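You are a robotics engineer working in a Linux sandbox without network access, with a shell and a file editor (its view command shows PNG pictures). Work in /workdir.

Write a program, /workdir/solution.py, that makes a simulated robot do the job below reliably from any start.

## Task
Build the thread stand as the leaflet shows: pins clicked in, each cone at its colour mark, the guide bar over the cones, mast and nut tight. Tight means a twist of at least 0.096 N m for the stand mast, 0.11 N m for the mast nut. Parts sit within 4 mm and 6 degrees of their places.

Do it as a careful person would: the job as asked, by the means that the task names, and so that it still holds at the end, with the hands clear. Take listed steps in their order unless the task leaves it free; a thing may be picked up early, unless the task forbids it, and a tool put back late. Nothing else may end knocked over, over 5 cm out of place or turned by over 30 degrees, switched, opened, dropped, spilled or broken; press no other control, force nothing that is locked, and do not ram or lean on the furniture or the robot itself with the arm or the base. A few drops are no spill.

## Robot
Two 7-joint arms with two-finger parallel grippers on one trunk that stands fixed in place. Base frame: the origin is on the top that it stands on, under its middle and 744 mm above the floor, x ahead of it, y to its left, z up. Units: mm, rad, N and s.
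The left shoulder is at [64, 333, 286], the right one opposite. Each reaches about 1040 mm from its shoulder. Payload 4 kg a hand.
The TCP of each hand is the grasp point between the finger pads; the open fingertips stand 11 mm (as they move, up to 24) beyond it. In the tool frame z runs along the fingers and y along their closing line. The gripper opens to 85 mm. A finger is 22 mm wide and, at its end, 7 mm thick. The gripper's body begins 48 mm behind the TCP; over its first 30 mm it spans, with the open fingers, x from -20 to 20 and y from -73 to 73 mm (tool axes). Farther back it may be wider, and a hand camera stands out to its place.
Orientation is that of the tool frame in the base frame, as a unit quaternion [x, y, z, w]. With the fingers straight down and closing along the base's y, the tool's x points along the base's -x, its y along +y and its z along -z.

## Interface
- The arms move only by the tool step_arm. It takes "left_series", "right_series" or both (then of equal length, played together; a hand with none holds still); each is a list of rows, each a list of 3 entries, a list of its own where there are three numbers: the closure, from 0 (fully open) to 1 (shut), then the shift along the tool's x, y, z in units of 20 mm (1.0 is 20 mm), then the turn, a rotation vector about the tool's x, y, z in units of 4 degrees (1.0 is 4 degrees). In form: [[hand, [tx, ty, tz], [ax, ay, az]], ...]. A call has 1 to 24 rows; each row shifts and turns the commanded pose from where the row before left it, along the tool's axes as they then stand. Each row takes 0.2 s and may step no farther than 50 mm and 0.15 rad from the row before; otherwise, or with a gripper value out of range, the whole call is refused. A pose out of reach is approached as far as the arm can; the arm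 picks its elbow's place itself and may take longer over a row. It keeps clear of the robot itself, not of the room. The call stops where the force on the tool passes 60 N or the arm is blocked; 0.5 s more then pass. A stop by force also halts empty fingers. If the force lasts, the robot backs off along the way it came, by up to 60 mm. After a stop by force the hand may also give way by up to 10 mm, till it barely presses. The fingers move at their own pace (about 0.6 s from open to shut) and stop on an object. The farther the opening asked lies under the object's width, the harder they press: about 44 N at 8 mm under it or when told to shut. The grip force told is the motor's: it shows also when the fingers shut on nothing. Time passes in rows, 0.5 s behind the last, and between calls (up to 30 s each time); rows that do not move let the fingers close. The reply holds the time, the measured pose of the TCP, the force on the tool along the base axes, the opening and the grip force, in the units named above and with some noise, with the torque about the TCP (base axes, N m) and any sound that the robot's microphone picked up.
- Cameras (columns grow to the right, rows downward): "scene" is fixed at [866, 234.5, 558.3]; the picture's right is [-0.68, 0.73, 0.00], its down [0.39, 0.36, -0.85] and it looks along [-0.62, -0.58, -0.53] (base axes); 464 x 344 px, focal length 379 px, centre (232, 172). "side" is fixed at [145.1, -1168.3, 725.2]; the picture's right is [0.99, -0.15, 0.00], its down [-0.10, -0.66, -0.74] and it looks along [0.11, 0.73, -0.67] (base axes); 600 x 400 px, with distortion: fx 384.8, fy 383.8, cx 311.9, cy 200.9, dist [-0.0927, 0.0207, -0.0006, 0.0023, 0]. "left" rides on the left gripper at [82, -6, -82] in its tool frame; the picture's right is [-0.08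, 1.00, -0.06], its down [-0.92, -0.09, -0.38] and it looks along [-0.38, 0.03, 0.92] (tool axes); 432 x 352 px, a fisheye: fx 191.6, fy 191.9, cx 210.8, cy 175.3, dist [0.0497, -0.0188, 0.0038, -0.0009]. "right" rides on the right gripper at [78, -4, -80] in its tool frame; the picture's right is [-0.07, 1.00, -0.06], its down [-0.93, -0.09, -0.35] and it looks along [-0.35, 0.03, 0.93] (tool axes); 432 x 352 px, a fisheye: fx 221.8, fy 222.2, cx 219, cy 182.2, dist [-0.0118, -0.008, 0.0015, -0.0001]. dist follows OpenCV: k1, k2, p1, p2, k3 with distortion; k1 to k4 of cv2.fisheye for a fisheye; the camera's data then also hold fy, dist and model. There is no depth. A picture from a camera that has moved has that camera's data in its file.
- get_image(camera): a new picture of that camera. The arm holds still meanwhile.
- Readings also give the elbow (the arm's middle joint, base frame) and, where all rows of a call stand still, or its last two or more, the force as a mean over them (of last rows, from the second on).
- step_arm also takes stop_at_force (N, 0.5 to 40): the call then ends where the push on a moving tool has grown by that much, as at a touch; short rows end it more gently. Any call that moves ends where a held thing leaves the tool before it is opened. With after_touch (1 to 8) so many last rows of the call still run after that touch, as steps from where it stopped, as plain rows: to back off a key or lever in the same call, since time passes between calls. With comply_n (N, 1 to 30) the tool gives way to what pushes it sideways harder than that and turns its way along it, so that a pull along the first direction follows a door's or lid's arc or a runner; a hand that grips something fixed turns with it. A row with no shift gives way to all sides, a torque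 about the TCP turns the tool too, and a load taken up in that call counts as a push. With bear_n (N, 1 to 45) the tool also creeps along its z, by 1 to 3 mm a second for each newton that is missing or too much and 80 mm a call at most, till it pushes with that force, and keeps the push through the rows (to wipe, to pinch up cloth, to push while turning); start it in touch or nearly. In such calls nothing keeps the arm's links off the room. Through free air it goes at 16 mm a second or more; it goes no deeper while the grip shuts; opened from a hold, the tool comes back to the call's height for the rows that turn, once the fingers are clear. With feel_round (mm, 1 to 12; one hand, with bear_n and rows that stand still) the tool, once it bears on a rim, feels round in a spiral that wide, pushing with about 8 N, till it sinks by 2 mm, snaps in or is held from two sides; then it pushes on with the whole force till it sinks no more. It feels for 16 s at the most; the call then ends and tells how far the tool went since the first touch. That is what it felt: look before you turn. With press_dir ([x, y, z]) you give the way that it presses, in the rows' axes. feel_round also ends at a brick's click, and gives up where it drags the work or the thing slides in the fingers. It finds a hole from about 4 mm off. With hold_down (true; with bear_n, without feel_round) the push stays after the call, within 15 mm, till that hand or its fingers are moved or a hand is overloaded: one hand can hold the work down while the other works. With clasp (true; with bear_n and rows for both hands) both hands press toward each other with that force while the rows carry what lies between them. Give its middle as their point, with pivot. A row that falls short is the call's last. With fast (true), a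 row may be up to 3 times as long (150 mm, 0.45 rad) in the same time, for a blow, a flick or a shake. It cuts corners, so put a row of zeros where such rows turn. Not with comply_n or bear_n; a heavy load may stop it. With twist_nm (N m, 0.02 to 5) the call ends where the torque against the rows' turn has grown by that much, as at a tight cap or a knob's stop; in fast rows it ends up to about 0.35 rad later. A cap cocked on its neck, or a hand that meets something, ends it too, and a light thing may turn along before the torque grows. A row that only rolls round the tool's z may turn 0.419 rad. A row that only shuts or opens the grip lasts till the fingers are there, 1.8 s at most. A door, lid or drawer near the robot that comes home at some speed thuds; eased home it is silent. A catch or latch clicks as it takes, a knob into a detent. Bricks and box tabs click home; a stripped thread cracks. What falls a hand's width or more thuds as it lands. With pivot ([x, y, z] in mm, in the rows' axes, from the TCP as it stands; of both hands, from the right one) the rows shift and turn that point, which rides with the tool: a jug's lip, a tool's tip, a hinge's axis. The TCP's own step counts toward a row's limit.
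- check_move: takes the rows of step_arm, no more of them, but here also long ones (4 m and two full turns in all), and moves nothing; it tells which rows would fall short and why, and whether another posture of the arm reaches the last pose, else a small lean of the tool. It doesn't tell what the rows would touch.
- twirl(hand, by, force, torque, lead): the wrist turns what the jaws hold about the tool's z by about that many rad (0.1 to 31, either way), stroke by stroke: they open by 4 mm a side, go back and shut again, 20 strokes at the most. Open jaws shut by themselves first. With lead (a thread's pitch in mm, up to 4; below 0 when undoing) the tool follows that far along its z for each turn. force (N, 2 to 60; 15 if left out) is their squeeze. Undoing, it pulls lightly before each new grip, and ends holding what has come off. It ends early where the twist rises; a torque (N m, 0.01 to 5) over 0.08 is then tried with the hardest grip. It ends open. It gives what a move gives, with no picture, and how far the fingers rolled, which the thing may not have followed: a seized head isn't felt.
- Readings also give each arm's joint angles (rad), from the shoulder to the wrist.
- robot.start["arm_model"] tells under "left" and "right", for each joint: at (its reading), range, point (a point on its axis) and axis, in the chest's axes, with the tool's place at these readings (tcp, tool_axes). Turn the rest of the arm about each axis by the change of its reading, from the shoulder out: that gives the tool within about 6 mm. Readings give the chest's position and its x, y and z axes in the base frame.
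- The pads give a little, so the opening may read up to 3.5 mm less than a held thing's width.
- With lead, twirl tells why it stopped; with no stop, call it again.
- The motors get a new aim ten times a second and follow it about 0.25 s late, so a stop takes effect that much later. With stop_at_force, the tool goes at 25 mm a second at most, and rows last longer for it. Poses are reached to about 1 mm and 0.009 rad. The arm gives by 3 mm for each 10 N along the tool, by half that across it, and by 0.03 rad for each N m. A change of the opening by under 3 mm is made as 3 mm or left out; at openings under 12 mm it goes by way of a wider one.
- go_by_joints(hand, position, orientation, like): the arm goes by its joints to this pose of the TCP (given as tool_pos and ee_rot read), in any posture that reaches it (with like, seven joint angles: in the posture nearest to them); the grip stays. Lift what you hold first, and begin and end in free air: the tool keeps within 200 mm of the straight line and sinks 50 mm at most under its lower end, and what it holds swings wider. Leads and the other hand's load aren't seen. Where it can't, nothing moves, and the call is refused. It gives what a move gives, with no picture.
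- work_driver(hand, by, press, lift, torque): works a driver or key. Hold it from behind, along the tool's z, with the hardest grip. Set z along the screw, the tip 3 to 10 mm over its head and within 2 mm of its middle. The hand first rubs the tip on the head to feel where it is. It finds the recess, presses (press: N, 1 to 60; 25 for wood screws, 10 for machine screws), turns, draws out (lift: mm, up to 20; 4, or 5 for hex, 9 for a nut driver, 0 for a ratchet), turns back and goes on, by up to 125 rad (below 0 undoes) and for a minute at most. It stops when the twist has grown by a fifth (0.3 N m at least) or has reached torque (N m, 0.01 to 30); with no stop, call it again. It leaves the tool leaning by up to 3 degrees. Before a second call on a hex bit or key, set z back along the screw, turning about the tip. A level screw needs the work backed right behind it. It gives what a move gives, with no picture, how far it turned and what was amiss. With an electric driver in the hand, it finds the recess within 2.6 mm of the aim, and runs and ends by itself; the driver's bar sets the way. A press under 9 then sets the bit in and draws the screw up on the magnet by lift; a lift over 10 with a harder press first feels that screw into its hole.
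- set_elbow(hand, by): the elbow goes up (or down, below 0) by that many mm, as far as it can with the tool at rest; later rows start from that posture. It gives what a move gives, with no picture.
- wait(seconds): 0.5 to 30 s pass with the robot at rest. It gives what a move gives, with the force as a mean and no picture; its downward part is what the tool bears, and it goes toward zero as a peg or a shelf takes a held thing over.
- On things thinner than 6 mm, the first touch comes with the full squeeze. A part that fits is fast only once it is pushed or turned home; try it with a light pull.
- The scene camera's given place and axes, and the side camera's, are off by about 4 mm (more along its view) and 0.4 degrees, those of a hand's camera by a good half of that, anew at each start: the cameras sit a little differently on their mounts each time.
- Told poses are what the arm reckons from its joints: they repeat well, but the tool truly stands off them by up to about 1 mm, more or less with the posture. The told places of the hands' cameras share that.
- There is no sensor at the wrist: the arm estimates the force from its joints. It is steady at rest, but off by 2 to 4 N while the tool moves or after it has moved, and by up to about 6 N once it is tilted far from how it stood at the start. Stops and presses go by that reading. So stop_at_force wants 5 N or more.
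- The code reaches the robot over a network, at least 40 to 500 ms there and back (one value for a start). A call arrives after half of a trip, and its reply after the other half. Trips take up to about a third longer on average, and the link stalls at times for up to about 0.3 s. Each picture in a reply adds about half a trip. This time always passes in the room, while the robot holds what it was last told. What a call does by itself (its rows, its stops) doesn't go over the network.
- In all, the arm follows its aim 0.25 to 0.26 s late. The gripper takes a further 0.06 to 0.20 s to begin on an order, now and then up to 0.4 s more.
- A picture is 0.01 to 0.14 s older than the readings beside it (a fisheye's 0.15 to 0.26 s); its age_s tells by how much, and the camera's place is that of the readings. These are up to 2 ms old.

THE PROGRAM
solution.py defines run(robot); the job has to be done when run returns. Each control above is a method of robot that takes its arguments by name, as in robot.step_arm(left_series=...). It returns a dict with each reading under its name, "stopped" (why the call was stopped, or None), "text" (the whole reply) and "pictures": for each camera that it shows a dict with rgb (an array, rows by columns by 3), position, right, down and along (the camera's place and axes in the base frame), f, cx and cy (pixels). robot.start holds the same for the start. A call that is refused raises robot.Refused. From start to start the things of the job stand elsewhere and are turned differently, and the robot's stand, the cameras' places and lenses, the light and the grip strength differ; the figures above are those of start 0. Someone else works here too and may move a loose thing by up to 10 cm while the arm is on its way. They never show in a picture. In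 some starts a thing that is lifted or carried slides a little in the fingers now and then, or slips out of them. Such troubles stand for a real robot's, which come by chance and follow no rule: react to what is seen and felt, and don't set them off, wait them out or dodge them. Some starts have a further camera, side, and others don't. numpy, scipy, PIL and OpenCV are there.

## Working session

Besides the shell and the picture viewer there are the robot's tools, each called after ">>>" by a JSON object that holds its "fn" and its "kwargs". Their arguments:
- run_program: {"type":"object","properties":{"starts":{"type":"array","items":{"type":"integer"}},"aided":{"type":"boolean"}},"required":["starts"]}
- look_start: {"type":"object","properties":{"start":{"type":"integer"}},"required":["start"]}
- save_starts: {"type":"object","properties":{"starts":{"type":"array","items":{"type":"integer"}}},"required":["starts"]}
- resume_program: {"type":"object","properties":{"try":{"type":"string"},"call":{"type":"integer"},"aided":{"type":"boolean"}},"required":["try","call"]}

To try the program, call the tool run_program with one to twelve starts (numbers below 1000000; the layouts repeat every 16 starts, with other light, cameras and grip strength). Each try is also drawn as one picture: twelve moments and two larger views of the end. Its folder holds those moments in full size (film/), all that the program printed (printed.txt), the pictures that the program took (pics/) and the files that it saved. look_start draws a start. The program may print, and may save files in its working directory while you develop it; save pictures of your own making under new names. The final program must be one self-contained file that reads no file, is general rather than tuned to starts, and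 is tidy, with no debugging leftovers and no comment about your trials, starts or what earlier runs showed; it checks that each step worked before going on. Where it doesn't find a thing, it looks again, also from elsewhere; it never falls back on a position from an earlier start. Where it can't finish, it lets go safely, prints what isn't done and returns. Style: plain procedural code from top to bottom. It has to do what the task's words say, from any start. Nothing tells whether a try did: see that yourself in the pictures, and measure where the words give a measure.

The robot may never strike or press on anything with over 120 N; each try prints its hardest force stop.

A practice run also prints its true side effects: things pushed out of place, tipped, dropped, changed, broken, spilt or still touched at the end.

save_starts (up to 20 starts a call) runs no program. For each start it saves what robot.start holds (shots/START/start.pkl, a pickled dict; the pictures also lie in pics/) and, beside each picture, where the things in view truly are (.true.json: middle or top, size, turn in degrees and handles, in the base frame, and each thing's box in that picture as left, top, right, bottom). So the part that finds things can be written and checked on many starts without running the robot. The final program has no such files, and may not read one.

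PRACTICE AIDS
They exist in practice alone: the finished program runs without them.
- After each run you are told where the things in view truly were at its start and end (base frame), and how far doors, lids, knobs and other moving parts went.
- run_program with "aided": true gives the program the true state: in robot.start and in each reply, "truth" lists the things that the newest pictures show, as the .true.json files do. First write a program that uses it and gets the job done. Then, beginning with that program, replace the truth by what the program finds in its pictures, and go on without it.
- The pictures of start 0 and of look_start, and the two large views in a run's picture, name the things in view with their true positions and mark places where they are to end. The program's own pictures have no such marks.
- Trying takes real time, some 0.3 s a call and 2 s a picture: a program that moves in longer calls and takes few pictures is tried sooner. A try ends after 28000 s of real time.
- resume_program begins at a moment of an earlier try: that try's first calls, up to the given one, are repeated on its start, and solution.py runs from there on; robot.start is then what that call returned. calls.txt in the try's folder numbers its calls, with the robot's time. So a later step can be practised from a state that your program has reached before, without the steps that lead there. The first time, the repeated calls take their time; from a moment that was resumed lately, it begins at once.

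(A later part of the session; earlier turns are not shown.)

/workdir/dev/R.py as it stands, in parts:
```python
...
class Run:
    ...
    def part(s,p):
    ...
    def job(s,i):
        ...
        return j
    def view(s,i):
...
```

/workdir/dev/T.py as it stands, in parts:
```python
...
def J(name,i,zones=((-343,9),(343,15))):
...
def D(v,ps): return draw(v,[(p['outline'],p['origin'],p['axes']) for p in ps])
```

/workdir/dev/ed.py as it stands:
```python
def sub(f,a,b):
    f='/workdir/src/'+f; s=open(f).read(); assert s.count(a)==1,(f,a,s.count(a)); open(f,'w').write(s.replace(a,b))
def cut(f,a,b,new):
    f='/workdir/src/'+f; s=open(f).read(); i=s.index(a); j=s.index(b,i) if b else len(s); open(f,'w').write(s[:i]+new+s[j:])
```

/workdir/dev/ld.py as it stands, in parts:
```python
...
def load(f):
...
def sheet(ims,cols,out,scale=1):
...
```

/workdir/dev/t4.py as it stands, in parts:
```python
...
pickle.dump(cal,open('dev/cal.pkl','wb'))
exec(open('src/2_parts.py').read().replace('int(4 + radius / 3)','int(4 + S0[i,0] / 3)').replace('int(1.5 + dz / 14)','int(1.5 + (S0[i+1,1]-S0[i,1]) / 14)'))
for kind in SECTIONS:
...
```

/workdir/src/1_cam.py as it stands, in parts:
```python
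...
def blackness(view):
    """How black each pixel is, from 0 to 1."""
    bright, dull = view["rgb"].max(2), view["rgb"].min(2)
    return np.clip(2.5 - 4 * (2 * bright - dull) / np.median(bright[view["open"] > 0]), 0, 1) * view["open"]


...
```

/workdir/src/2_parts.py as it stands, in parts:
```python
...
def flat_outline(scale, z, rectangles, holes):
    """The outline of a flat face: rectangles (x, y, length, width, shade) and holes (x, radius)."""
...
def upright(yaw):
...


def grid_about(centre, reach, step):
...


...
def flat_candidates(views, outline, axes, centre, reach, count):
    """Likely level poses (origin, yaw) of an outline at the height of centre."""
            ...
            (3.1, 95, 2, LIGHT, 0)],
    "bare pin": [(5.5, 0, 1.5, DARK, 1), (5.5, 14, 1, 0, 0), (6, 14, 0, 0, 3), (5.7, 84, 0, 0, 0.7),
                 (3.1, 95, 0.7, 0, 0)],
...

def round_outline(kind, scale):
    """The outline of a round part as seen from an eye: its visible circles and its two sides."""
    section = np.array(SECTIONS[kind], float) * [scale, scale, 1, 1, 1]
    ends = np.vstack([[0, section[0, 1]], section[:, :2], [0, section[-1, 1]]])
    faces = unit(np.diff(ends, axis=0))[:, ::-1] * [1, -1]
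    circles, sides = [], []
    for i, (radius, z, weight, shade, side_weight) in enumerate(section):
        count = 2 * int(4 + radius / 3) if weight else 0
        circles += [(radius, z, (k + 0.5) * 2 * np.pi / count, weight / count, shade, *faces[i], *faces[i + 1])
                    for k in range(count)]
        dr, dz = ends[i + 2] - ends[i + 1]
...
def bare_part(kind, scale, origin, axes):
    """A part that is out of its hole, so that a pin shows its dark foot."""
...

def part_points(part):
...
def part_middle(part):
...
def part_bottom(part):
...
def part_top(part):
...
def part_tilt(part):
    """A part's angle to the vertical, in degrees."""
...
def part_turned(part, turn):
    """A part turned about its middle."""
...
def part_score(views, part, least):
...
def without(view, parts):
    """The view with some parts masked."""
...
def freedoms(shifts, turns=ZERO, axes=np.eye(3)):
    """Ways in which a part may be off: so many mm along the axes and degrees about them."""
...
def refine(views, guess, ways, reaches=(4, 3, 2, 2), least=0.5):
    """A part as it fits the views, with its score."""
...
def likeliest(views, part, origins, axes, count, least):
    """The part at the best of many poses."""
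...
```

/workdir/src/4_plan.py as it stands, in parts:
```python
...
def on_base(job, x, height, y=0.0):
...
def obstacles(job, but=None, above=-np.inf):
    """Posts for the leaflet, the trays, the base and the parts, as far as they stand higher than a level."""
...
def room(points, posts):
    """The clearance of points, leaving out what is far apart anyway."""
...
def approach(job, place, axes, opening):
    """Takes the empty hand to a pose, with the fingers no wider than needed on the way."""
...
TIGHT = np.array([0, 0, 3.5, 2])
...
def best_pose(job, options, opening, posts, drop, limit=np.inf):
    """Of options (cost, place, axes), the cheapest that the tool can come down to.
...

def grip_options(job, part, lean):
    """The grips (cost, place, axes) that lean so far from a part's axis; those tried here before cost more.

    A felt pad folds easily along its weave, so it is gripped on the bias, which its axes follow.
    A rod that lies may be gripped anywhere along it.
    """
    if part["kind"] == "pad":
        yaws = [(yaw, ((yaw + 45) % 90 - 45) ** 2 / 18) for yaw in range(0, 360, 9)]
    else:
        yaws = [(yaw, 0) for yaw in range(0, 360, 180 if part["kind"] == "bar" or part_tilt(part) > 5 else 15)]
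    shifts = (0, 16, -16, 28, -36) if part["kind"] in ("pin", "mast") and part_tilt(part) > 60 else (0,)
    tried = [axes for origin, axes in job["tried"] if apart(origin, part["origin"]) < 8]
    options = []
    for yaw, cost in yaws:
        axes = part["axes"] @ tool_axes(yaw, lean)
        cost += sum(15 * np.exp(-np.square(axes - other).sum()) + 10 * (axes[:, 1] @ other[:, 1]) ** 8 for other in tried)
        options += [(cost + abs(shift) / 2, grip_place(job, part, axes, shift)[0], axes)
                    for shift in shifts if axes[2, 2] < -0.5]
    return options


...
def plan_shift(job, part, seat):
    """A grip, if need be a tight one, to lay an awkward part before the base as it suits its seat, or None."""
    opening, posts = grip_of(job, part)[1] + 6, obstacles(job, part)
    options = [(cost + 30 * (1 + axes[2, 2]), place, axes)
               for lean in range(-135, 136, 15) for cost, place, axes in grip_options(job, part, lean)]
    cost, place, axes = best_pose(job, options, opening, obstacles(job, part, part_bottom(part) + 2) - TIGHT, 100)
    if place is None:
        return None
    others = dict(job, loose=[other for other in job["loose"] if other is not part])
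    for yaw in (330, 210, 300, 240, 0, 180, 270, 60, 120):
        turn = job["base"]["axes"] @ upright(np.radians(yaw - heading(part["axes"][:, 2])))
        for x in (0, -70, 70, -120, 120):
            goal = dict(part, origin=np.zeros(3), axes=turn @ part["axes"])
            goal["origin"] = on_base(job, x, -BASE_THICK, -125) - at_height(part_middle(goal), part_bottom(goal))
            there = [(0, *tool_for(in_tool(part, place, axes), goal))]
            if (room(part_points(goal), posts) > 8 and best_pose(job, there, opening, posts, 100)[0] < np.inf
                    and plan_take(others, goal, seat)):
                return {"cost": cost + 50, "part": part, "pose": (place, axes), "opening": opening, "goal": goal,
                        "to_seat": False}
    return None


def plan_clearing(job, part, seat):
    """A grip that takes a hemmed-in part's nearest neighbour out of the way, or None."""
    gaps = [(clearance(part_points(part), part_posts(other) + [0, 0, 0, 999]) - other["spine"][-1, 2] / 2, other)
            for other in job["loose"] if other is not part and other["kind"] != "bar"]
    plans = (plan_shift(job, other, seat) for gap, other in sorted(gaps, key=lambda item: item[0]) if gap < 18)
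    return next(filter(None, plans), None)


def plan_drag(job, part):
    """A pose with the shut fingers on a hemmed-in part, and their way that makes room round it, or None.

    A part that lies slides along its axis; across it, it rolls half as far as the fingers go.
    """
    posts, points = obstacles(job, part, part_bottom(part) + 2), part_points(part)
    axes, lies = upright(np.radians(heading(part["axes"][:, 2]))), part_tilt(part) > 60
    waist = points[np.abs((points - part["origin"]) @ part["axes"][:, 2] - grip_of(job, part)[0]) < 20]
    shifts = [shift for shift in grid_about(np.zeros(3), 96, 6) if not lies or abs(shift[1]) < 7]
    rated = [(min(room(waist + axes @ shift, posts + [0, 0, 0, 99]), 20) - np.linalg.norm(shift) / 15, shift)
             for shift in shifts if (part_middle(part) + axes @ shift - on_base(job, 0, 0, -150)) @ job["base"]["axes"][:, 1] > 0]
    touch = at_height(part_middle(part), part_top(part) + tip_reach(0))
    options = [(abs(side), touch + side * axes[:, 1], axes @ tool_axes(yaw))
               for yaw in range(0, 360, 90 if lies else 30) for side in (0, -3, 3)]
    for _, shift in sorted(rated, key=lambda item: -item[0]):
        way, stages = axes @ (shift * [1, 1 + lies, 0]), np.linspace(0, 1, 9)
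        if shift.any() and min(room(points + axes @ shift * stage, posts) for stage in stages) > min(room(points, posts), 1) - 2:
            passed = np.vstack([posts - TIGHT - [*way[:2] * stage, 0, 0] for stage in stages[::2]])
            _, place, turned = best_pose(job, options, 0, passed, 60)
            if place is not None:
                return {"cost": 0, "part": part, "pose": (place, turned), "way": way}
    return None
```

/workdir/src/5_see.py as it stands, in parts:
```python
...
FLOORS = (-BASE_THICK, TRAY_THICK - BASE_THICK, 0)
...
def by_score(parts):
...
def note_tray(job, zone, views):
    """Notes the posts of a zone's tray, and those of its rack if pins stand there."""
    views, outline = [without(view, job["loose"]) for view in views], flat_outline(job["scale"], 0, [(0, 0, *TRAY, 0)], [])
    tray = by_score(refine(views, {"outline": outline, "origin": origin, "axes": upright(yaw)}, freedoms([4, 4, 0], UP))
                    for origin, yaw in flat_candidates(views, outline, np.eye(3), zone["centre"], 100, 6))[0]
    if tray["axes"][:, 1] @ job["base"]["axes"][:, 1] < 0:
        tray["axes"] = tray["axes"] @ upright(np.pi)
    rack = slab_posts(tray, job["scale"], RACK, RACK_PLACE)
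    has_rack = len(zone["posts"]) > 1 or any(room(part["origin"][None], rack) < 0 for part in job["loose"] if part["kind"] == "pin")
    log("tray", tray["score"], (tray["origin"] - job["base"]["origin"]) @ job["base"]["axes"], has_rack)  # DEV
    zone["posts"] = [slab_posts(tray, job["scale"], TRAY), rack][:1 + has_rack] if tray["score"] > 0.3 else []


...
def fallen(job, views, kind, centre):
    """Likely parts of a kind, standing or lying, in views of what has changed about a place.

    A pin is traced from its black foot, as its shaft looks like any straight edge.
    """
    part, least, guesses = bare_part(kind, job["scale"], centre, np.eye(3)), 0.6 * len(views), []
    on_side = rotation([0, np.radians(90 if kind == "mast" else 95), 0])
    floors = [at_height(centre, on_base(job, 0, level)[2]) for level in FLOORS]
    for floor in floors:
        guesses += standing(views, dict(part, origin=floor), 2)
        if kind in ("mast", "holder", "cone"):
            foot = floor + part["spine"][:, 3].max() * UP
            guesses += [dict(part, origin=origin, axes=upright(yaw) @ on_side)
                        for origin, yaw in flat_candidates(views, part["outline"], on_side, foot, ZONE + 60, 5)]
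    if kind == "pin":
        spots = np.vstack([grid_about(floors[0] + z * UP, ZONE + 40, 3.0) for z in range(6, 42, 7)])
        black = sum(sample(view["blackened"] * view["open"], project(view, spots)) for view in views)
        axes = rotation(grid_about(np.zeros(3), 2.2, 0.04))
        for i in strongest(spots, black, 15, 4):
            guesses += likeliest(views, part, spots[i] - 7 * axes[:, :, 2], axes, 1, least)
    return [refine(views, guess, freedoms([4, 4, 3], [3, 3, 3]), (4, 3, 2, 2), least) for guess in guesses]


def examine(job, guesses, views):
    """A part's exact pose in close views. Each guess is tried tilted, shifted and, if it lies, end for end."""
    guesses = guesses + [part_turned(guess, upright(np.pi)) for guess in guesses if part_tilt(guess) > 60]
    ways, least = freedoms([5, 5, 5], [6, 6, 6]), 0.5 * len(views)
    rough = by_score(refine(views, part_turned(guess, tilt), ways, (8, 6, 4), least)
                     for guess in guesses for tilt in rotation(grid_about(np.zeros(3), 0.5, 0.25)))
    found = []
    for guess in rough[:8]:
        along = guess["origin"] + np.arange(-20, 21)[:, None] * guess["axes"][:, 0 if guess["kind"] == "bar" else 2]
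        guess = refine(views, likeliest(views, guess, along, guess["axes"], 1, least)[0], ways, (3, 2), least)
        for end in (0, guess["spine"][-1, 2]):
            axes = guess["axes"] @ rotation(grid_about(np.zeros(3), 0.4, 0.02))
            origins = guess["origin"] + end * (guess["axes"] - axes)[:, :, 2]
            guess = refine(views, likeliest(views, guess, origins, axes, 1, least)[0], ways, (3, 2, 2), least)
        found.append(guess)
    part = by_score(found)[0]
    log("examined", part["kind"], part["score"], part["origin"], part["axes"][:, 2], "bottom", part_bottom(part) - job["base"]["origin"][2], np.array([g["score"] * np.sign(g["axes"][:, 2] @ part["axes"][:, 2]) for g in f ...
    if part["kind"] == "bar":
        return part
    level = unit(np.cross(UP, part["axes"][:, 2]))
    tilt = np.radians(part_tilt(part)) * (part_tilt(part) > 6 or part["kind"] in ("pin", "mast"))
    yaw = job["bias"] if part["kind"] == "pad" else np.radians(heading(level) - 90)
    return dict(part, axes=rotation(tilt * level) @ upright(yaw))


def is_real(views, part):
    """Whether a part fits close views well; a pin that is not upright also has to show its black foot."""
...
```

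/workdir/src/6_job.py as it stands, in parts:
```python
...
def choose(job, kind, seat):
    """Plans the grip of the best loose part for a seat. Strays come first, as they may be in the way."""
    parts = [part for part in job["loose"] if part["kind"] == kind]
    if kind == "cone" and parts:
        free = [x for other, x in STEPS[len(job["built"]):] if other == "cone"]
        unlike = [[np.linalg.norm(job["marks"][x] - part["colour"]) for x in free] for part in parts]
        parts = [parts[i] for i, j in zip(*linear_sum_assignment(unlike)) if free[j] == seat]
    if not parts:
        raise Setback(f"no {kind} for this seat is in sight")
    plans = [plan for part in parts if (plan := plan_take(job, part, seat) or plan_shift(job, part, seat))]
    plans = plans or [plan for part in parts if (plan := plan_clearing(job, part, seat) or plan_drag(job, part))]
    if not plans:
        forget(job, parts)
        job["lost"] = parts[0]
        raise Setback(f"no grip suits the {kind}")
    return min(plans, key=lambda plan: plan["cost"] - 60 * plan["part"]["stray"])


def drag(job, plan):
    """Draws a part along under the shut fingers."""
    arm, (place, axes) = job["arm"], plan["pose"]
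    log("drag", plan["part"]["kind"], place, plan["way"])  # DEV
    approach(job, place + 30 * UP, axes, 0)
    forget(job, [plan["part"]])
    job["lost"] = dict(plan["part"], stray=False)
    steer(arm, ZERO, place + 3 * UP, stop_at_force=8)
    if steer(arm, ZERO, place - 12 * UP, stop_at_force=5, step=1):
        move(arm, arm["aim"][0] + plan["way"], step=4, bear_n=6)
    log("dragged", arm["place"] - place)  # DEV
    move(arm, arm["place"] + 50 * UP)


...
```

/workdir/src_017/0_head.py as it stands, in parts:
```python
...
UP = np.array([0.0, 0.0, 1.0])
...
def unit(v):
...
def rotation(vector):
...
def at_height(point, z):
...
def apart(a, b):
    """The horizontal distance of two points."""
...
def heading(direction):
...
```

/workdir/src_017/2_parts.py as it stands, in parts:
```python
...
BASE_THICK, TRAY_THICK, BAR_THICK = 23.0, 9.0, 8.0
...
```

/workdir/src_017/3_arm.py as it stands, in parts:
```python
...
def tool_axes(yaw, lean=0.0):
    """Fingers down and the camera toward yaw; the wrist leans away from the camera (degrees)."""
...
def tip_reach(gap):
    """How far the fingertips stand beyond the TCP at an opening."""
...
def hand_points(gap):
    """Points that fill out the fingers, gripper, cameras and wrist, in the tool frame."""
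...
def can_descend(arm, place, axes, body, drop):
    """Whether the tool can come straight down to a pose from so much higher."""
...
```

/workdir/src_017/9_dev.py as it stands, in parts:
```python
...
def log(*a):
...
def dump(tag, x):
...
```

View /workdir/dev/a.png

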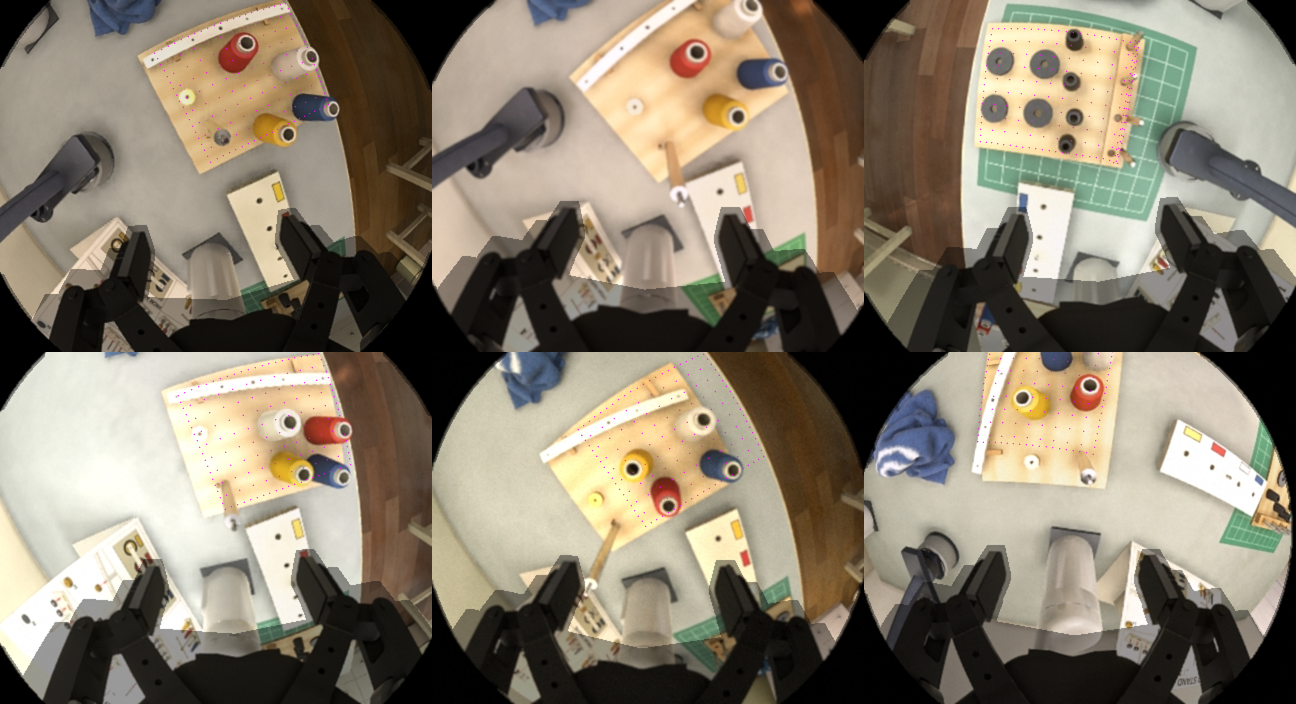

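```bash
cd /workdir/dev && python - <<'E'
from ed import *
cut('5_see.py','    views, outline = [without(view, job["loose"])','    rack = slab_posts','''    views, least = [without(view, job["loose"]) for view in views], 0.4 * len(views)
    guesses = likeliest(views, {"outline": flat_outline(job["scale"], 0, [(0, 0, *TRAY, 0)], [])},
                        grid_about(zone["centre"], 100, 4.0)[:, None],
                        upright(np.radians(np.arange(-24, 25, 1.5))) @ job["base"]["axes"], 4, least)
    tray = by_score(refine(views, guess, freedoms([4, 4, 0], UP), least=least) for guess in guesses)[0]
''')
sub('5_see.py','if tray["score"] > 0.3 else','if tray["score"] > 0.4 else')
E
cat > p9.py <<'E'
from T import *
for s in range(48,60): J(f'017/{s}',18)
E
time python p9.py | sed 's/  */ /g' | paste - -
cat > p10.py <<'E'
from T import *
def rep(name,i,kind,seat,fix=None):
    r,j=J(name,i)
    for p in j['loose']:
        if p['stray'] and p['kind']=='pin': p['outline']=round_outline('bare pin',j['scale'])
    if fix:
        p=r.part(r.shows[fix][-1]);p.update(stray=True,colour=0)
        level=unit(np.cross(UP,p['axes'][:,2]));p['axes']=rotation(np.radians(part_tilt(p))*(part_tilt(p)>6)*level)@upright(j['bias'] if kind=='pad' else np.radians(heading(level)-90))
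        j['loose']=[q for q in j['loose'] if q['kind']!=kind]+[p]
    for n in range(6):
        t=time.time()
        try: pl=choose(j,kind,seat)
        except Setback as e: print(e);return
        q=pl['part'];B=j['base']
        print(name,q['kind'],((part_middle(q)-B['origin'])@B['axes']).round(),'cost',round(pl['cost']),pl.get('to_seat'),'way',pl.get('way',np.zeros(3))@B['axes'],'off',(pl['pose'][0]-q['origin'])@q['axes'],'y',pl['pose'][1][:,1]@B['axes'],round(time.time()-t,1))
        if pl.get('to_seat'): return
        if 'way' in pl:
            w=pl['way'].copy()
            if part_tilt(q)>60: a=unit(np.cross(UP,q['axes'][:,2]));w-=a*(w@a)/2
            q['origin']=q['origin']+w
        else: q.update(origin=pl['goal']['origin'],axes=pl['goal']['axes'])
rep('017/59',66,'pin',128,66);rep('017/53',68,'pin',128,68);rep('017/52',112,'holder',128,112);rep('017/55',46,'pad',-52,46);rep('017/57',76,'pad',128,76)
E
python p10.py | grep -v tray| sed 's/  */ /g'
```

```text
 tray 0.7 [-326.34 -58.79 -13.44] True	 tray 0.68 [342.06 -56.46 -13.44] False
 tray 0.75 [-308.44 -48.92 -13.72] True	 tray 0.76 [334.27 -13.3 -13.72] False
 tray 0.73 [-326.23 -51.57 -13.48] True	 tray 0.74 [333.35 -19.22 -13.48] False
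 tray 0.6 [-331.93 -87.88 -13.25] False	 tray 0.73 [302.87 -5.76 -13.25] False
 tray 0.71 [-330.21 -17.21 -13.09] True	 tray 0.62 [303. -36.76 -13.09] False
 tray 0.75 [-312.91 -15.69 -13.76] True	 tray 0.74 [355.43 -43.91 -13.76] False
 tray 0.71 [-312.78 -5.12 -13.12] True	 tray 0.77 [338.13 -22.99 -13.12] False
 tray 0.8 [-308.45 -26.6 -13.48] True	 tray 0.77 [316.1 70.11 -13.48] False
 tray 0.61 [-309.52 -41.12 -13.72] True	 tray 0.7 [317.16 -28.09 -13.72] False
 tray 0.76 [-288.22 -80.71 -13.04] True	 tray 0.76 [377.45 -2.89 -13.04] False
 tray 0.73 [-300.81 -4.29 -13. ] True	 tray 0.79 [357.64 -21.09 -13. ] False
 tray 0.68 [-310.45 -40.03 -13.54] True	 tray 0.75 [353.9 -18.95 -13.54] False
017/59 holder [-207. -1. 7.] cost 50 False way [0. 0. 0.] off [ 0. 0. 44.59] y [-0.58 0.82 0. ] 1.2
no grip suits the pin
017/53 holder [-261. 26. 7.] cost 52 False way [0. 0. 0.] off [ 0. 0. 45.08] y [-0.45 0.89 0. ] 1.6
017/53 holder [-205. 42. 7.] cost 52 False way [0. 0. 0.] off [-2.84 1.64 44.65] y [-0.82 0.57 -0. ] 1.5
no grip suits the pin
017/52 cone [ 215. -106. 34.] cost 50 False way [0. 0. 0.] off [ 0. 0. 82.44] y [-0.93 -0.37 0. ] 0.6
no grip suits the holder
017/55 pad [-150. -89. -17.] cost 68 False way [0. 0. 0.] off [ 0. -0.7 24.21] y [-0.74 0.68 0. ] 3.6
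017/55 pad [ -0. -120. -18.] cost 43 True way [0. 0. 0.] off [-0. -1.31 22.78] y [-0.91 -0.41 0. ] 0.5
017/57 pad [-188. 4. -9.] cost 57 True way [0. 0. 0.] off [ 0. 0. 21.76] y [-0.4 0.92 0. ] 0.9
real	0m34.617s
user	0m34.351s
sys	0m0.372s
```

```bash
cd /workdir/dev && python - <<'E'
from ed import *
sub('5_see.py','@ job["base"]["axes"], 4, least)','@ job["base"]["axes"], 20, least)')
sub('5_see.py','freedoms([4, 4, 0], UP), least=least)','freedoms([4, 4, 0], UP), (6, 4, 3, 2), least)')
E
python p9.py | sed 's/  */ /g' | awk '{printf "%s ",$2}'; cat > p11.py <<'E'
from T import *
for name,i,kind in (('017/59',66,'pin'),('017/53',68,'pin'),('017/52',112,'holder')):
    r,j=J(name,i);part=r.part(r.shows[i][-1]);job=j;B=j['base']
    j['loose']=[q for q in j['loose'] if apart(q['origin'],part_middle(part))>75]
    posts, points = obstacles(job, part, part_bottom(part) + 2), part_points(part)
    axes=upright(np.radians(heading(part["axes"][:, 2])))
    print(name,(part['origin']-B['origin'])@B['axes'],part['axes'][:,2]@B['axes'],room(points,posts),part_bottom(part)-B['origin'][2],part_top(part)-B['origin'][2])
    for y in (-6,0,6): print(np.array([room(points+axes@[x,y,0],posts) for x in range(-96,97,24)]))
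    touch = at_height(part_middle(part), part_top(part) + tip_reach(0))
    for side in (0,-3,3):
        for yaw in (0,90):
            P=hand_points(0)@(axes@tool_axes(yaw)).T+touch+side*axes[:,1];print(side,yaw,round(room(P,posts-TIGHT),1),end='; ')
    print()
E
python p11.py | grep -v tray
```

```text
0.7 0.68 0.75 0.76 0.73 0.74 0.6 0.73 0.71 0.62 0.75 0.75 0.71 0.77 0.8 0.77 0.7 0.7 0.76 0.76 0.73 0.79 0.68 0.75 017/59 [-166.63   15.99  -13.56] [-0.01 -1.    0.02] -3.1988430441204603 -18.85735646884283 -6.278408152261157
[2.14 2.44 2.18 2.48 2.78 3.07 3.43 3.9  2.41]
[-3.86 -3.56 -3.79 -3.5  -3.2  -2.9  -2.46  5.22  8.18]
[-9.85 -9.55 -9.6  -9.33 -9.05 -8.76 -7.98  2.9  14.07]
0 0 -1.6; 0 90 -3.3; -3 0 1.3; -3 90 -2.1; 3 0 -3.3; 3 90 -3.3; 
017/53 [-280.36   53.51   -7.45] [ 0.96  0.29 -0.05] -2.449673594175545 -17.19151361685079 -2.2187145725384383
[-5.1  -8.51 -2.45 -2.31 -2.45 -1.88 -0.18  0.67  2.05]
[ -6.69 -12.54  -1.04  -2.45  -2.45  -1.88  -0.18   0.67   2.05]
[ -6.7  -12.53  -2.45  -2.45  -2.45  -1.88  -0.78   0.67   2.05]
0 0 14.5; 0 90 14.5; -3 0 14.5; -3 90 14.5; 3 0 14.5; 3 90 14.5; 
017/52 [129.91 -65.87  -6.68] [-0.99 -0.12 -0.09] -0.18937263972242313 -21.572852308065876 8.2200072364837
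[-11.68  -5.28  -3.83  -6.2   -5.2   -3.35  -0.6    2.21   5.06]
[-11.23  -4.02   2.    -2.83  -0.19   2.56   5.37   8.2   11.05]
[-11.38  -4.6    1.28   2.97   5.72   8.52  11.35  14.2   17.05]
0 0 8.4; 0 90 11.2; -3 0 8.4; -3 90 11.2; 3 0 8.4; 3 90 11.6; 
```

```bash
cd /workdir/dev && python - <<'E'
from ed import *
sub('5_see.py','''    on_side = rotation([0, np.radians(90 if kind == "mast" else 95), 0])
''','')
sub('5_see.py','''axes=upright(yaw) @ on_side)
                        for origin, yaw in flat_candidates(views, part["outline"], on_side, foot''','''axes=upright(yaw) @ LYING[kind])
                        for origin, yaw in flat_candidates(views, part["outline"], LYING[kind], foot''')
sub('2_parts.py','''

def round_outline(''','''LYING = {kind: rotation([0, np.radians(tilt), 0]) for kind, tilt in (("mast", 90), ("pin", 90), ("holder", 96), ("cone", 95))}


def round_outline(''')
sub('5_see.py','''def examine(''','''def settled(job, views, part):
    """A lying part at rest on a floor, if it fits the views about as well there."""
    level = part_turned(part, upright(np.radians(heading(part["axes"][:, 2]))) @ LYING[part["kind"]] @ part["axes"].T)
    floor = level["origin"] + min((on_base(job, 0, z)[2] - part_bottom(level) for z in FLOORS), key=abs) * UP
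    level = refine(views, likeliest(views, level, grid_about(floor, 6, 1), level["axes"], 1, 0.5 * len(views))[0],
                   freedoms([3, 3, 0], [0, 0, 3]), (3, 2, 2), 0.5 * len(views))
    return level if level["score"] > part["score"] - 0.07 else part


def examine(''')
sub('5_see.py','''    part = by_score(found)[0]
    log("examined"''','''    part = by_score(found)[0]
    if part["kind"] in LYING and part_tilt(part) > 60:
        part = settled(job, views, part)
    log("examined"''')
sub('4_plan.py','for side in (0, -3, 3)]','for side in range(-6, 7, 3)]')
E
cat > p12.py <<'E'
from T import *
ims=[]
for name,i,k in (('59',66,61),('53',68,63),('52',112,107),('56',29,24),('51',59,54),('59',72,67),('48',52,47),('51',53,49)):
    r,j=J('017/'+name,i,());p=r.shows[i][-1];p=bare_part(p['kind'],j['scale'],p['origin'],p['axes'])
    vs=[without(r.view(n),j['loose']+j['built']) for n in (i-2,i-1,i,k)]
    p=examine(j,[p],vs);print(is_real(vs,p));pickle.dump({k:v for k,v in p.items() if k!='outline'},open(f'/tmp/ex{name}_{i}','wb'))
    if len(ims)<6: ims+=[D(v,[p]) for v in vs[:3]]
sheet(ims,3,'a.png',.55)
E
python p12.py | cut -c1-90 | paste - - - | sed 's/  */ /g'; sed -i "s#p=r.part(r.shows\[fix\]\[-1\]);#f=f'/tmp/ex{name[4:]}_{fix}';p=r.part(pickle.load(open(f,'rb')) if os.path.exists(f) else r.shows[fix][-1]);#" p10.py; python p10.py | grep -v tray| sed 's/  */ /g'
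```

```text
 examined pin 0.33 [ 184.78 -556.74 2.64] [ 0.99 -0.11 0. ] bottom -22.24 [0.37 0.	 black 0.73	True
 examined pin 0.35 [ 99.04 -643.98 6.29] [-0.11 0.99 0. ] bottom -13.76 [0.39 0.	 black 0.69	True
 examined holder 0.5 [244.84 446.8 13.55] [ 0.26 -0.96 -0.1 ] bottom -21.51 [0.5 0.5 	 black 0.43	True
 examined pin 0.37 [268.43 11.03 13.06] [-0.08 1. 0. ] bottom -13.72 [0.42 0.42 	 black 0.27	False
 examined pin 0.39 [ 99.18 -682.94 19.36] [0.12 0.99 0.01] bottom -2.03 [0.37 0.39 0	 black 0.4	False
 examined pin 0.28 [ 164.77 -560.32 16.93] [ 1. -0.08 0.02] bottom -7.68 [ 0.28 0	 black 0.1	False
 examined pin 0.39 [ 201.51 -334.18 5.78] [ 0.25 -0.21 0.94] bottom -14.49 [0.39 0.	 black 0.27	False
 examined pin 0.36 [ 110.55 -282.26 -0.3 ] [ 0. -1. 0.] bottom -21.77 [ 0.39 0.39 	 black 0.44	False
017/59 holder [-207. -1. 7.] cost 50 False way [0. 0. 0.] off [ 0. 0. 44.59] y [-0.58 0.82 0. ] 1.2
no grip suits the pin
017/53 pin [-236. 67. -8.] cost 75 False way [0. 0. 0.] off [-21.6 0. 48.51] y [-0.28 0.96 -0. ] 0.8
017/53 pin [ 0. -123. -17.] cost 19 True way [0. 0. 0.] off [-20.48 0. 59.16] y [ 0.5 0.87 -0. ] 0.1
017/52 cone [ 215. -106. 34.] cost 50 False way [0. 0. 0.] off [ 0. 0. 82.44] y [-0.93 -0.37 0. ] 0.6
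no grip suits the holder
017/55 pad [-150. -89. -17.] cost 68 False way [0. 0. 0.] off [ 0. -0.7 24.21] y [-0.74 0.68 0. ] 3.7
017/55 pad [ -0. -120. -18.] cost 43 True way [0. 0. 0.] off [-0. -1.31 22.78] y [-0.91 -0.41 0. ] 0.5
017/57 pad [-188. 4. -9.] cost 57 True way [0. 0. 0.] off [ 0. 0. 21.76] y [-0.4 0.92 0. ] 1.0
```

View /workdir/dev/a.png

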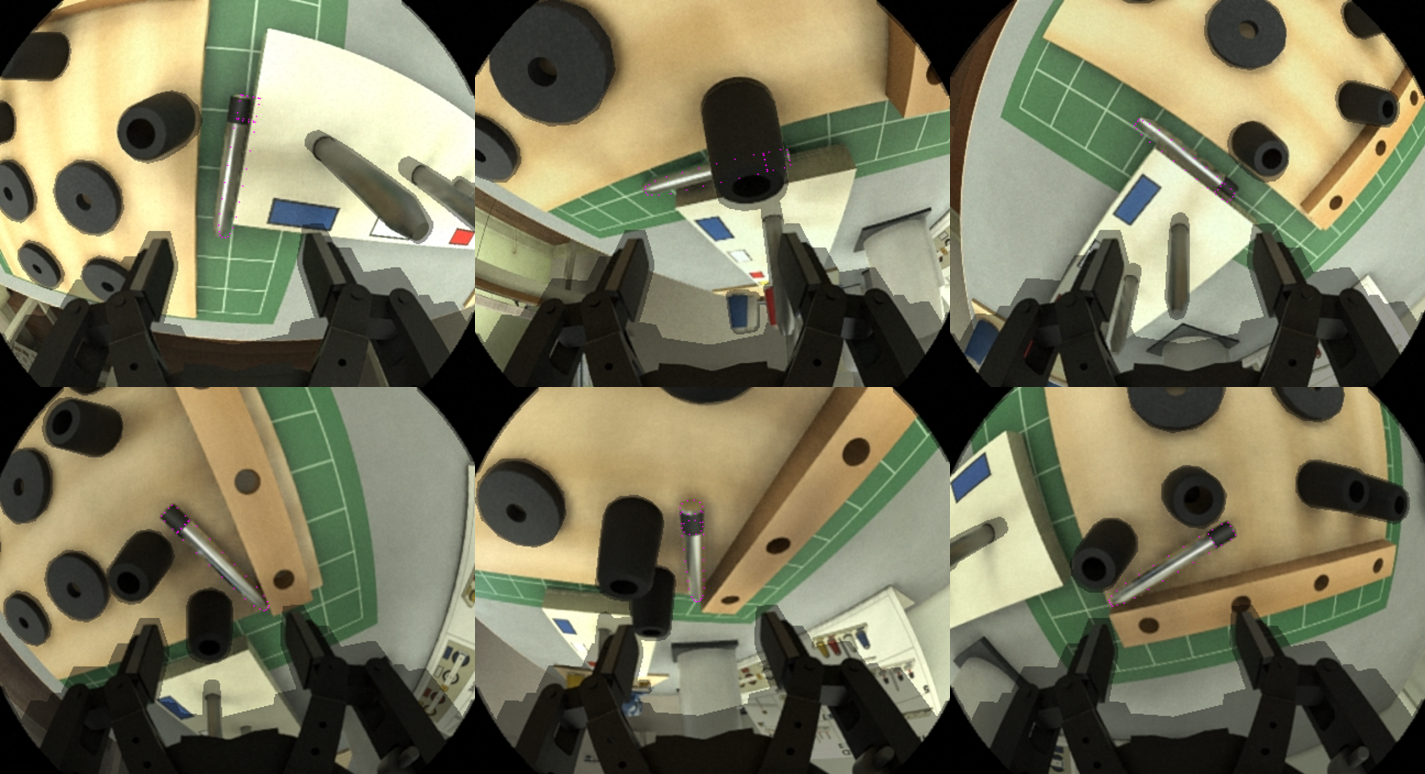

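```bash
cd /workdir/dev && cat > p13.py <<'E'
from T import *
r,j=J('017/59',66,());p=r.shows[66][-1];p=bare_part('pin',j['scale'],p['origin'],p['axes']);B=j['base']
vs=[without(r.view(n),j['loose']+j['built']) for n in (64,65,66,61)]
for dx in (-3,-5,-7,-9):
  for dz in (-3,0,3):
    g=dict(p,origin=p['origin']+B['axes']@[dx,0,dz],axes=upright(-dx*.012)@p['axes'])
    q=refine(vs,g,freedoms([5,5,5],[6,6,6]),(2,2,2),2);print(round(q['score'],2),(q['origin']-B['origin'])@B['axes'],q['axes'][:,2]@B['axes'],np.array([part_score([v],q,.3) for v in vs]))
r,j=J('017/56',29,());p=pickle.load(open('/tmp/ex56_29','rb'));p=bare_part('pin',j['scale'],p['origin'],p['axes'])
vs=[without(r.view(n),j['loose']+j['built']) for n in (27,28,29,24)]
sheet([D(v,[p]) for v in vs[:3]]+[cv2.resize(np.dstack([blackness(v)*255]*3).astype(np.uint8),None,fx=2,fy=2) for v in vs[:3]],3,'a.png',.55)
E
python p13.py
```

```text
0.24 [-170.23   16.14  -15.3 ] [ 0.04 -1.   -0.04] [0.3  0.29 0.13 0.26]
0.37 [-166.69   16.08  -13.63] [-0.01 -1.    0.02] [0.25 0.31 0.47 0.42]
0.31 [-169.03   16.35   -7.49] [ 0. -1.  0.] [0.19 0.33 0.33 0.42]
0.27 [-171.49   16.11  -15.08] [ 0.06 -1.   -0.02] [0.33 0.24 0.25 0.24]
0.27 [-171.63   16.04  -13.77] [ 0.05 -1.    0.04] [0.32 0.25 0.21 0.28]
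0.29 [-171.68   15.7   -14.81] [ 0.05 -0.99  0.09] [0.31 0.27 0.28 0.3 ]
0.25 [-171.56   16.09  -15.32] [ 0.04 -1.   -0.  ] [0.32 0.24 0.24 0.21]
0.25 [-171.57   15.81  -14.57] [ 0.04 -1.    0.06] [0.31 0.19 0.22 0.25]
0.29 [-171.79   15.76  -14.01] [ 0.05 -1.    0.08] [0.32 0.25 0.26 0.3 ]
0.17 [-175.65   15.47  -18.99] [ 0.09 -0.99  0.05] [0.2  0.26 0.16 0.1 ]
0.15 [-176.39   15.61  -15.13] [ 0.11 -0.99  0.05] [0.15 0.14 0.17 0.13]
0.18 [-174.52   15.57  -14.66] [ 0.08 -0.99  0.09] [0.25 0.28 0.09 0.15]
```

View /workdir/dev/a.png

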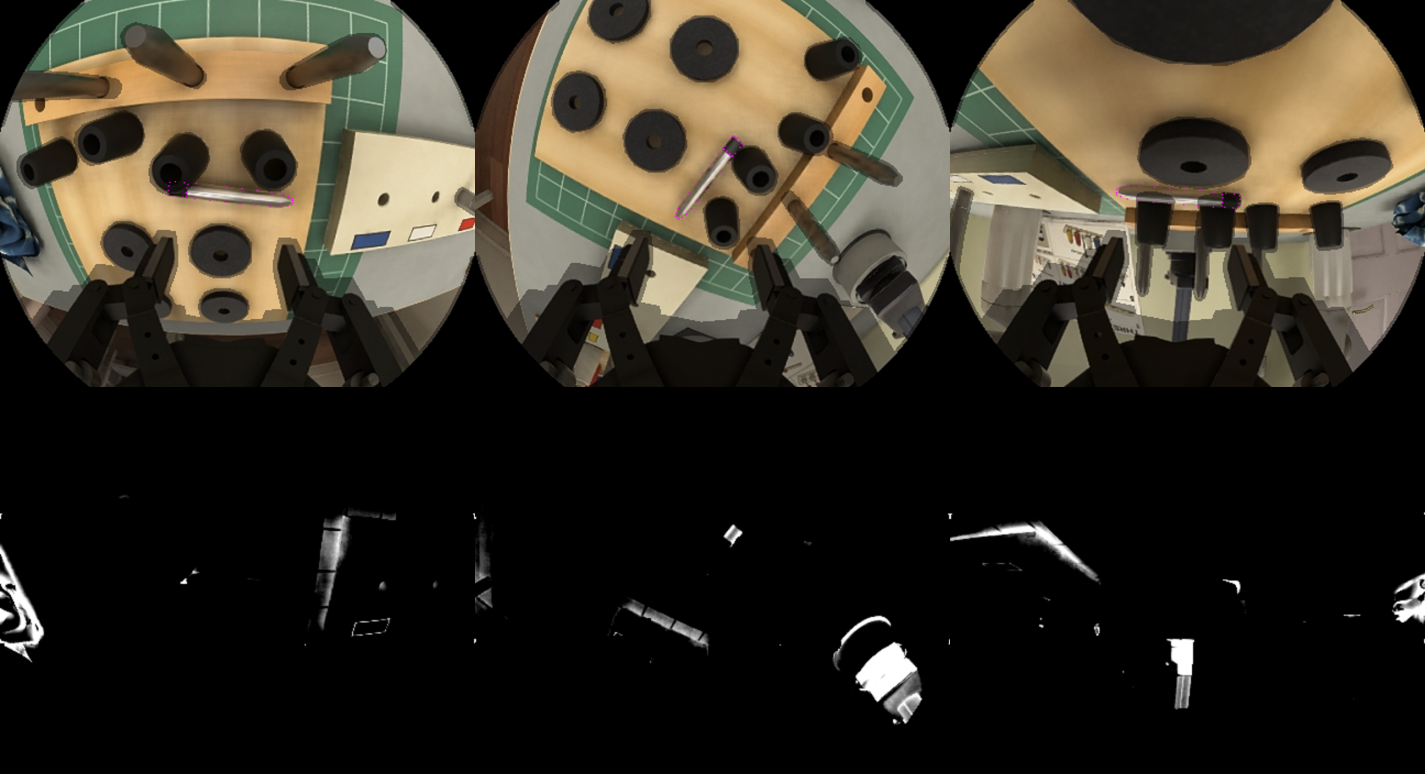

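```bash
cd /workdir/dev && python - <<'E'
from ed import *
sub('1_cam.py','''> 0]), 0, 1) * view["open"]
''','''> 0]), 0, 1)
''')
sub('5_see.py','''    return level if level["score"] > part["score"] - 0.07 else part
''','''    if level["score"] < part["score"] - 0.07:
        return part
    posts = obstacles(job, above=part_bottom(level) + 2)
    shift = max(grid_about(np.zeros(3), 6, 1),
                key=lambda shift: min(room(part_points(level) + shift, posts), 0) - np.linalg.norm(shift) / 2)
    return dict(level, origin=level["origin"] + shift, score=part["score"])
''')
sub('5_see.py','"""A lying part at rest on a floor, if','"""A lying part at rest on a floor and clear of its neighbours, if')
E
python p12.py | cut -c1-90 | paste - - - | sed 's/  */ /g'; cat > p11.py <<'E'
from T import *
for name,i,kind in (('017/59',66,'pin'),('017/52',112,'holder')):
    r,j=J(name,i);part=r.part(pickle.load(open(f'/tmp/ex{name[4:]}_{i}','rb')));job=j;B=j['base']
    bp=S.best_pose;n=[0]
    def f(job,options,opening,posts,drop):
        n[0]+=1
        if n[0]<3:
            for c,p,a in options[:10]:
                P=hand_points(0)@a.T+p;print(c,round(room(P,posts),1),can_descend(job['arm'],p,a,hand_points(0),60),end='; ')
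            print()
        return bp(job,options,opening,posts,drop)
    S.best_pose=f;print(bool(plan_drag(j,part)),n);S.best_pose=bp
E
python p11.py | grep -v tray
```

```text
 examined pin 0.37 [ 184.78 -560.74 2.64] [ 0.99 -0.11 0. ] bottom -22.24 [0.37 0.	 black 0.89	True
 examined pin 0.39 [ 99.04 -643.98 6.29] [-0.11 0.99 0. ] bottom -13.76 [0.39 0.	 black 0.69	True
 examined holder 0.5 [244.84 446.8 13.55] [ 0.26 -0.96 -0.1 ] bottom -21.51 [0.5 0.5 	 black 0.43	True
 examined pin 0.42 [268.43 11.03 13.06] [-0.08 1. 0. ] bottom -13.72 [0.42 0.42 	 black 0.77	True
 examined pin 0.39 [ 99.18 -682.94 19.36] [0.12 0.99 0.01] bottom -2.03 [0.37 0.39 0	 black 0.76	True
 examined pin 0.28 [ 164.77 -560.32 16.93] [ 1. -0.08 0.02] bottom -7.68 [ 0.28 0	 black 0.1	False
 examined pin 0.39 [ 201.51 -334.18 5.78] [ 0.25 -0.21 0.94] bottom -14.49 [0.39 0.	 black 0.27	False
 examined pin 0.39 [ 110.55 -282.26 -0.3 ] [ 0. -1. 0.] bottom -21.77 [ 0.39 0.39 	 black 0.44	False
6 4.8 True; 3 4.7 False; 0 1.7 False; 3 -1.3 False; 6 -4.3 False; 6 4.5 True; 3 1.5 False; 0 -1.4 False; 3 -4.4 False; 6 -7.2 False; 
6 4.8 True; 3 4.7 False; 0 1.7 False; 3 -1.3 False; 6 -4.3 False; 6 4.2 True; 3 1.5 False; 0 -1.4 False; 3 -4.4 False; 6 -6.9 False; 
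False [63]
6 8.5 False; 3 8.5 False; 0 8.5 False; 3 8.5 False; 6 9.7 False; 6 11.3 False; 3 11.3 False; 0 11.3 False; 3 11.6 False; 6 14.6 False; 
6 8.5 False; 3 8.5 False; 0 8.5 False; 3 8.5 False; 6 9.7 False; 6 11.3 False; 3 11.3 False; 0 11.3 False; 3 11.6 False; 6 14.6 False; 
False [52]
```

```bash
cd /workdir/dev && python - <<'E'
from ed import *
cut('4_plan.py','    touch = at_height(part_middle(part)','    for _, shift in sorted(rated','''    top = at_height(part_middle(part), part_top(part))
    turned = [(abs(lean) / 2, axes @ tool_axes(yaw, lean)) for yaw in range(0, 360, 90 if lies else 30) for lean in range(-24, 25, 8)]
    options = [(cost + abs(side), top + side * axes[:, 1] - tool @ [-11 * np.sign(round(tool[2, 0], 3)), 0, tip_reach(0)], tool)
               for cost, tool in turned for side in range(-6, 7, 3)]
''')
sub('4_plan.py','''            _, place, turned = best_pose(job, options, 0, passed, 60)
            if place is not None:
                return {"cost": 0, "part": part, "pose": (place, turned), "way": way}''','''            cost, *pose = best_pose(job, options, 0, passed, 60)
            if cost < np.inf:
                return {"cost": cost, "part": part, "pose": pose, "way": way}''')
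sub('6_job.py','step=4, bear_n=6)','step=4, bear_n=6, press_dir=(-arm["axes"][2]).tolist())')
E
python p10.py | grep -v tray| sed 's/  */ /g'
```

```text
017/59 holder [-207. -1. 7.] cost 50 False way [0. 0. 0.] off [ 0. 0. 44.59] y [-0.58 0.82 0. ] 1.4
017/59 pin [-171. -29. -16.] cost 21 None way [ -0.81 -41.99 0. ] off [-31.08 -6. 38.38] y [-1. 0.02 0. ] 5.0
017/59 pin [-172. -71. -16.] cost 3 None way [ 11.19 -42.22 0. ] off [-29.79 -0. 45.93] y [-1. 0.02 0. ] 0.8
017/59 pin [-166. -113. -16.] cost 65 False way [0. 0. 0.] off [-21.47 0. 50.16] y [-1. 0.02 -0. ] 1.3
017/59 pin [ -68. -121. -16.] cost 27 True way [0. 0. 0.] off [-21.82 -0. 51.03] y [-0.5 -0.87 -0. ] 1.1
017/53 pin [-236. 67. -8.] cost 75 False way [0. 0. 0.] off [-21.6 0. 48.51] y [-0.28 0.96 -0. ] 0.9
017/53 pin [ 0. -123. -17.] cost 19 True way [0. 0. 0.] off [-20.48 0. 59.16] y [ 0.5 0.87 -0. ] 0.1
017/52 cone [ 215. -106. 34.] cost 50 False way [0. 0. 0.] off [ 0. 0. 82.44] y [-0.93 -0.37 0. ] 0.6
017/52 holder [111. -68. -9.] cost 22 None way [-52.19 -18.33 0. ] off [-41.99 -13.55 15.23] y [-0.99 -0.12 0. ] 5.3
017/52 cone [ -0. -117. 25.] cost 50 False way [0. 0. 0.] off [ 0. 0. 82.44] y [-0.97 0.26 0. ] 0.7
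017/52 cone [ -0. -117. 25.] cost 50 False way [0. 0. 0.] off [ 0. 0. 82.44] y [-0.99 0.11 0. ] 0.7
017/52 cone [ -0. -117. 25.] cost 50 False way [0. 0. 0.] off [ 0. 0. 82.44] y [-0.97 0.23 0. ] 0.7
017/52 cone [ -0. -117. 25.] cost 50 False way [0. 0. 0.] off [ 0. 0. 82.44] y [-1. 0.08 0. ] 0.7
017/55 pad [-150. -89. -17.] cost 68 False way [0. 0. 0.] off [ 0. -0.7 24.21] y [-0.74 0.68 0. ] 4.0
017/55 pad [ -0. -120. -18.] cost 43 True way [0. 0. 0.] off [-0. -1.31 22.78] y [-0.91 -0.41 0. ] 0.5
017/57 pad [-188. 4. -9.] cost 57 True way [0. 0. 0.] off [ 0. 0. 21.76] y [-0.4 0.92 0. ] 1.0
```

```bash
cd /workdir/dev && python - <<'E'
from ed import *
sub('6_job.py','plan_clearing(job, part, seat) or plan_drag(job, part)','plan_drag(job, part) or plan_clearing(job, part, seat)')
sub('4_plan.py','''        if shift.any() and min(room''','''        if not shift.any() or len(tried_at(job, part)) > 2:
            break
        if min(room''')
sub('4_plan.py','''    tried = [axes for origin, axes in job["tried"] if apart(origin, part["origin"]) < 8]
    options = []
''','''    tried, options = tried_at(job, part), []
''')
sub('4_plan.py','''def grip_options(''','''def tried_at(job, part):
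    """The tool's axes of the earlier attempts on a part where it is now."""
    return [axes for origin, axes in job["tried"] if apart(origin, part["origin"]) < 6]


def grip_options(''')
sub('6_job.py','''    approach(job, place + 30 * UP, axes, 0)
''','''    job["tried"].append((plan["part"]["origin"], axes))
    approach(job, place + 30 * UP, axes, 0)
''')
sub('4_plan.py','if other is not part and other["kind"] != "bar"]','if other is not part and not other["stray"] and other["kind"] != "bar"]')
sub('4_plan.py','''    for yaw in (330, 210, 300, 240, 0, 180, 270, 60, 120):
        turn = job["base"]["axes"] @ upright(np.radians(yaw - heading(part["axes"][:, 2])))
        for x in (0, -70, 70, -120, 120):
            goal = dict(part, origin=np.zeros(3), axes=turn @ part["axes"])
            goal["origin"] = on_base(job, x, -BASE_THICK, -125) - at_height''','''    spots = [on_base(job, x, -BASE_THICK, -125) for x in (0, -70, 70, -125, 125)]
    spots = [spot for spot in spots if all(apart(spot, part_middle(other)) > 85 for other in others["loose"])] or spots
    for yaw in (330, 210, 300, 240, 0, 180, 270, 60, 120):
        turn = job["base"]["axes"] @ upright(np.radians(yaw - heading(part["axes"][:, 2])))
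        for spot in spots:
            goal = dict(part, origin=np.zeros(3), axes=turn @ part["axes"])
            goal["origin"] = spot - at_height''')
E
python p10.py | grep -v tray| sed 's/  */ /g' | cut -c1-90; sed -n '/^def plan_drag/,$p' ../src/4_plan.py
```

```text
017/59 pin [-171. -29. -16.] cost 21 None way [ -0.81 -41.99 0. ] off [-31.08 -6. 38.38] y
017/59 holder [-207. -1. 7.] cost 50 False way [0. 0. 0.] off [ 0. 0. 44.59] y [-0.58 0.82
no grip suits the pin
017/53 pin [-236. 67. -8.] cost 75 False way [0. 0. 0.] off [-21.6 0. 48.51] y [-0.28 0.96
017/53 pin [ 0. -123. -17.] cost 19 True way [0. 0. 0.] off [-20.48 0. 59.16] y [ 0.5 0.87
017/52 holder [111. -68. -9.] cost 6 None way [-87.94 -22.6 0. ] off [-41.99 -7.55 15.23] 
017/52 holder [ 22. -85. -9.] cost 65 False way [0. 0. 0.] off [-14.4 -0. 21.12] y [-0.12 
017/52 holder [ -0. -117. -9.] cost 20 True way [0. 0. 0.] off [-13.52 -0. 32.3 ] y [ 0.5 
017/55 pad [-150. -89. -17.] cost 68 False way [0. 0. 0.] off [ 0. -0.7 24.21] y [-0.74 0.
017/55 pad [ -0. -120. -18.] cost 43 True way [0. 0. 0.] off [-0. -1.31 22.78] y [-0.91 -0
017/57 pad [-188. 4. -9.] cost 57 True way [0. 0. 0.] off [ 0. 0. 21.76] y [-0.4 0.92 0. ]
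def plan_drag(job, part):
    """A pose with the shut fingers on a hemmed-in part, and their way that makes room round it, or None.

    A part that lies slides along its axis; across it, it rolls half as far as the fingers go.
    """
    posts, points = obstacles(job, part, part_bottom(part) + 2), part_points(part)
    axes, lies = upright(np.radians(heading(part["axes"][:, 2]))), part_tilt(part) > 60
    waist = points[np.abs((points - part["origin"]) @ part["axes"][:, 2] - grip_of(job, part)[0]) < 20]
    shifts = [shift for shift in grid_about(np.zeros(3), 96, 6) if not lies or abs(shift[1]) < 7]
    rated = [(min(room(waist + axes @ shift, posts + [0, 0, 0, 99]), 20) - np.linalg.norm(shift) / 15, shift)
             for shift in shifts if (part_middle(part) + axes @ shift - on_base(job, 0, 0, -150)) @ job["base"]["axes"][:, 1] > 0]
    top = at_height(part_middle(part), part_top(part))
    turned = [(abs(lean) / 2, axes @ tool_axes(yaw, lean)) for yaw in range(0, 360, 90 if lies else 30) for lean in range(-24, 25, 8)]
    options = [(cost + abs(side), top + side * axes[:, 1] - tool @ [-11 * np.sign(round(tool[2, 0], 3)), 0, tip_reach(0)], tool)
               for cost, tool in turned for side in range(-6, 7, 3)]
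    for _, shift in sorted(rated, key=lambda item: -item[0]):
        way, stages = axes @ (shift * [1, 1 + lies, 0]), np.linspace(0, 1, 9)
        if not shift.any() or len(tried_at(job, part)) > 2:
            break
        if min(room(points + axes @ shift * stage, posts) for stage in stages) > min(room(points, posts), 1) - 2:
            passed = np.vstack([posts - TIGHT - [*way[:2] * stage, 0, 0] for stage in stages[::2]])
            cost, *pose = best_pose(job, options, 0, passed, 60)
            if cost < np.inf:
                return {"cost": cost, "part": part, "pose": pose, "way": way}
    return None
```

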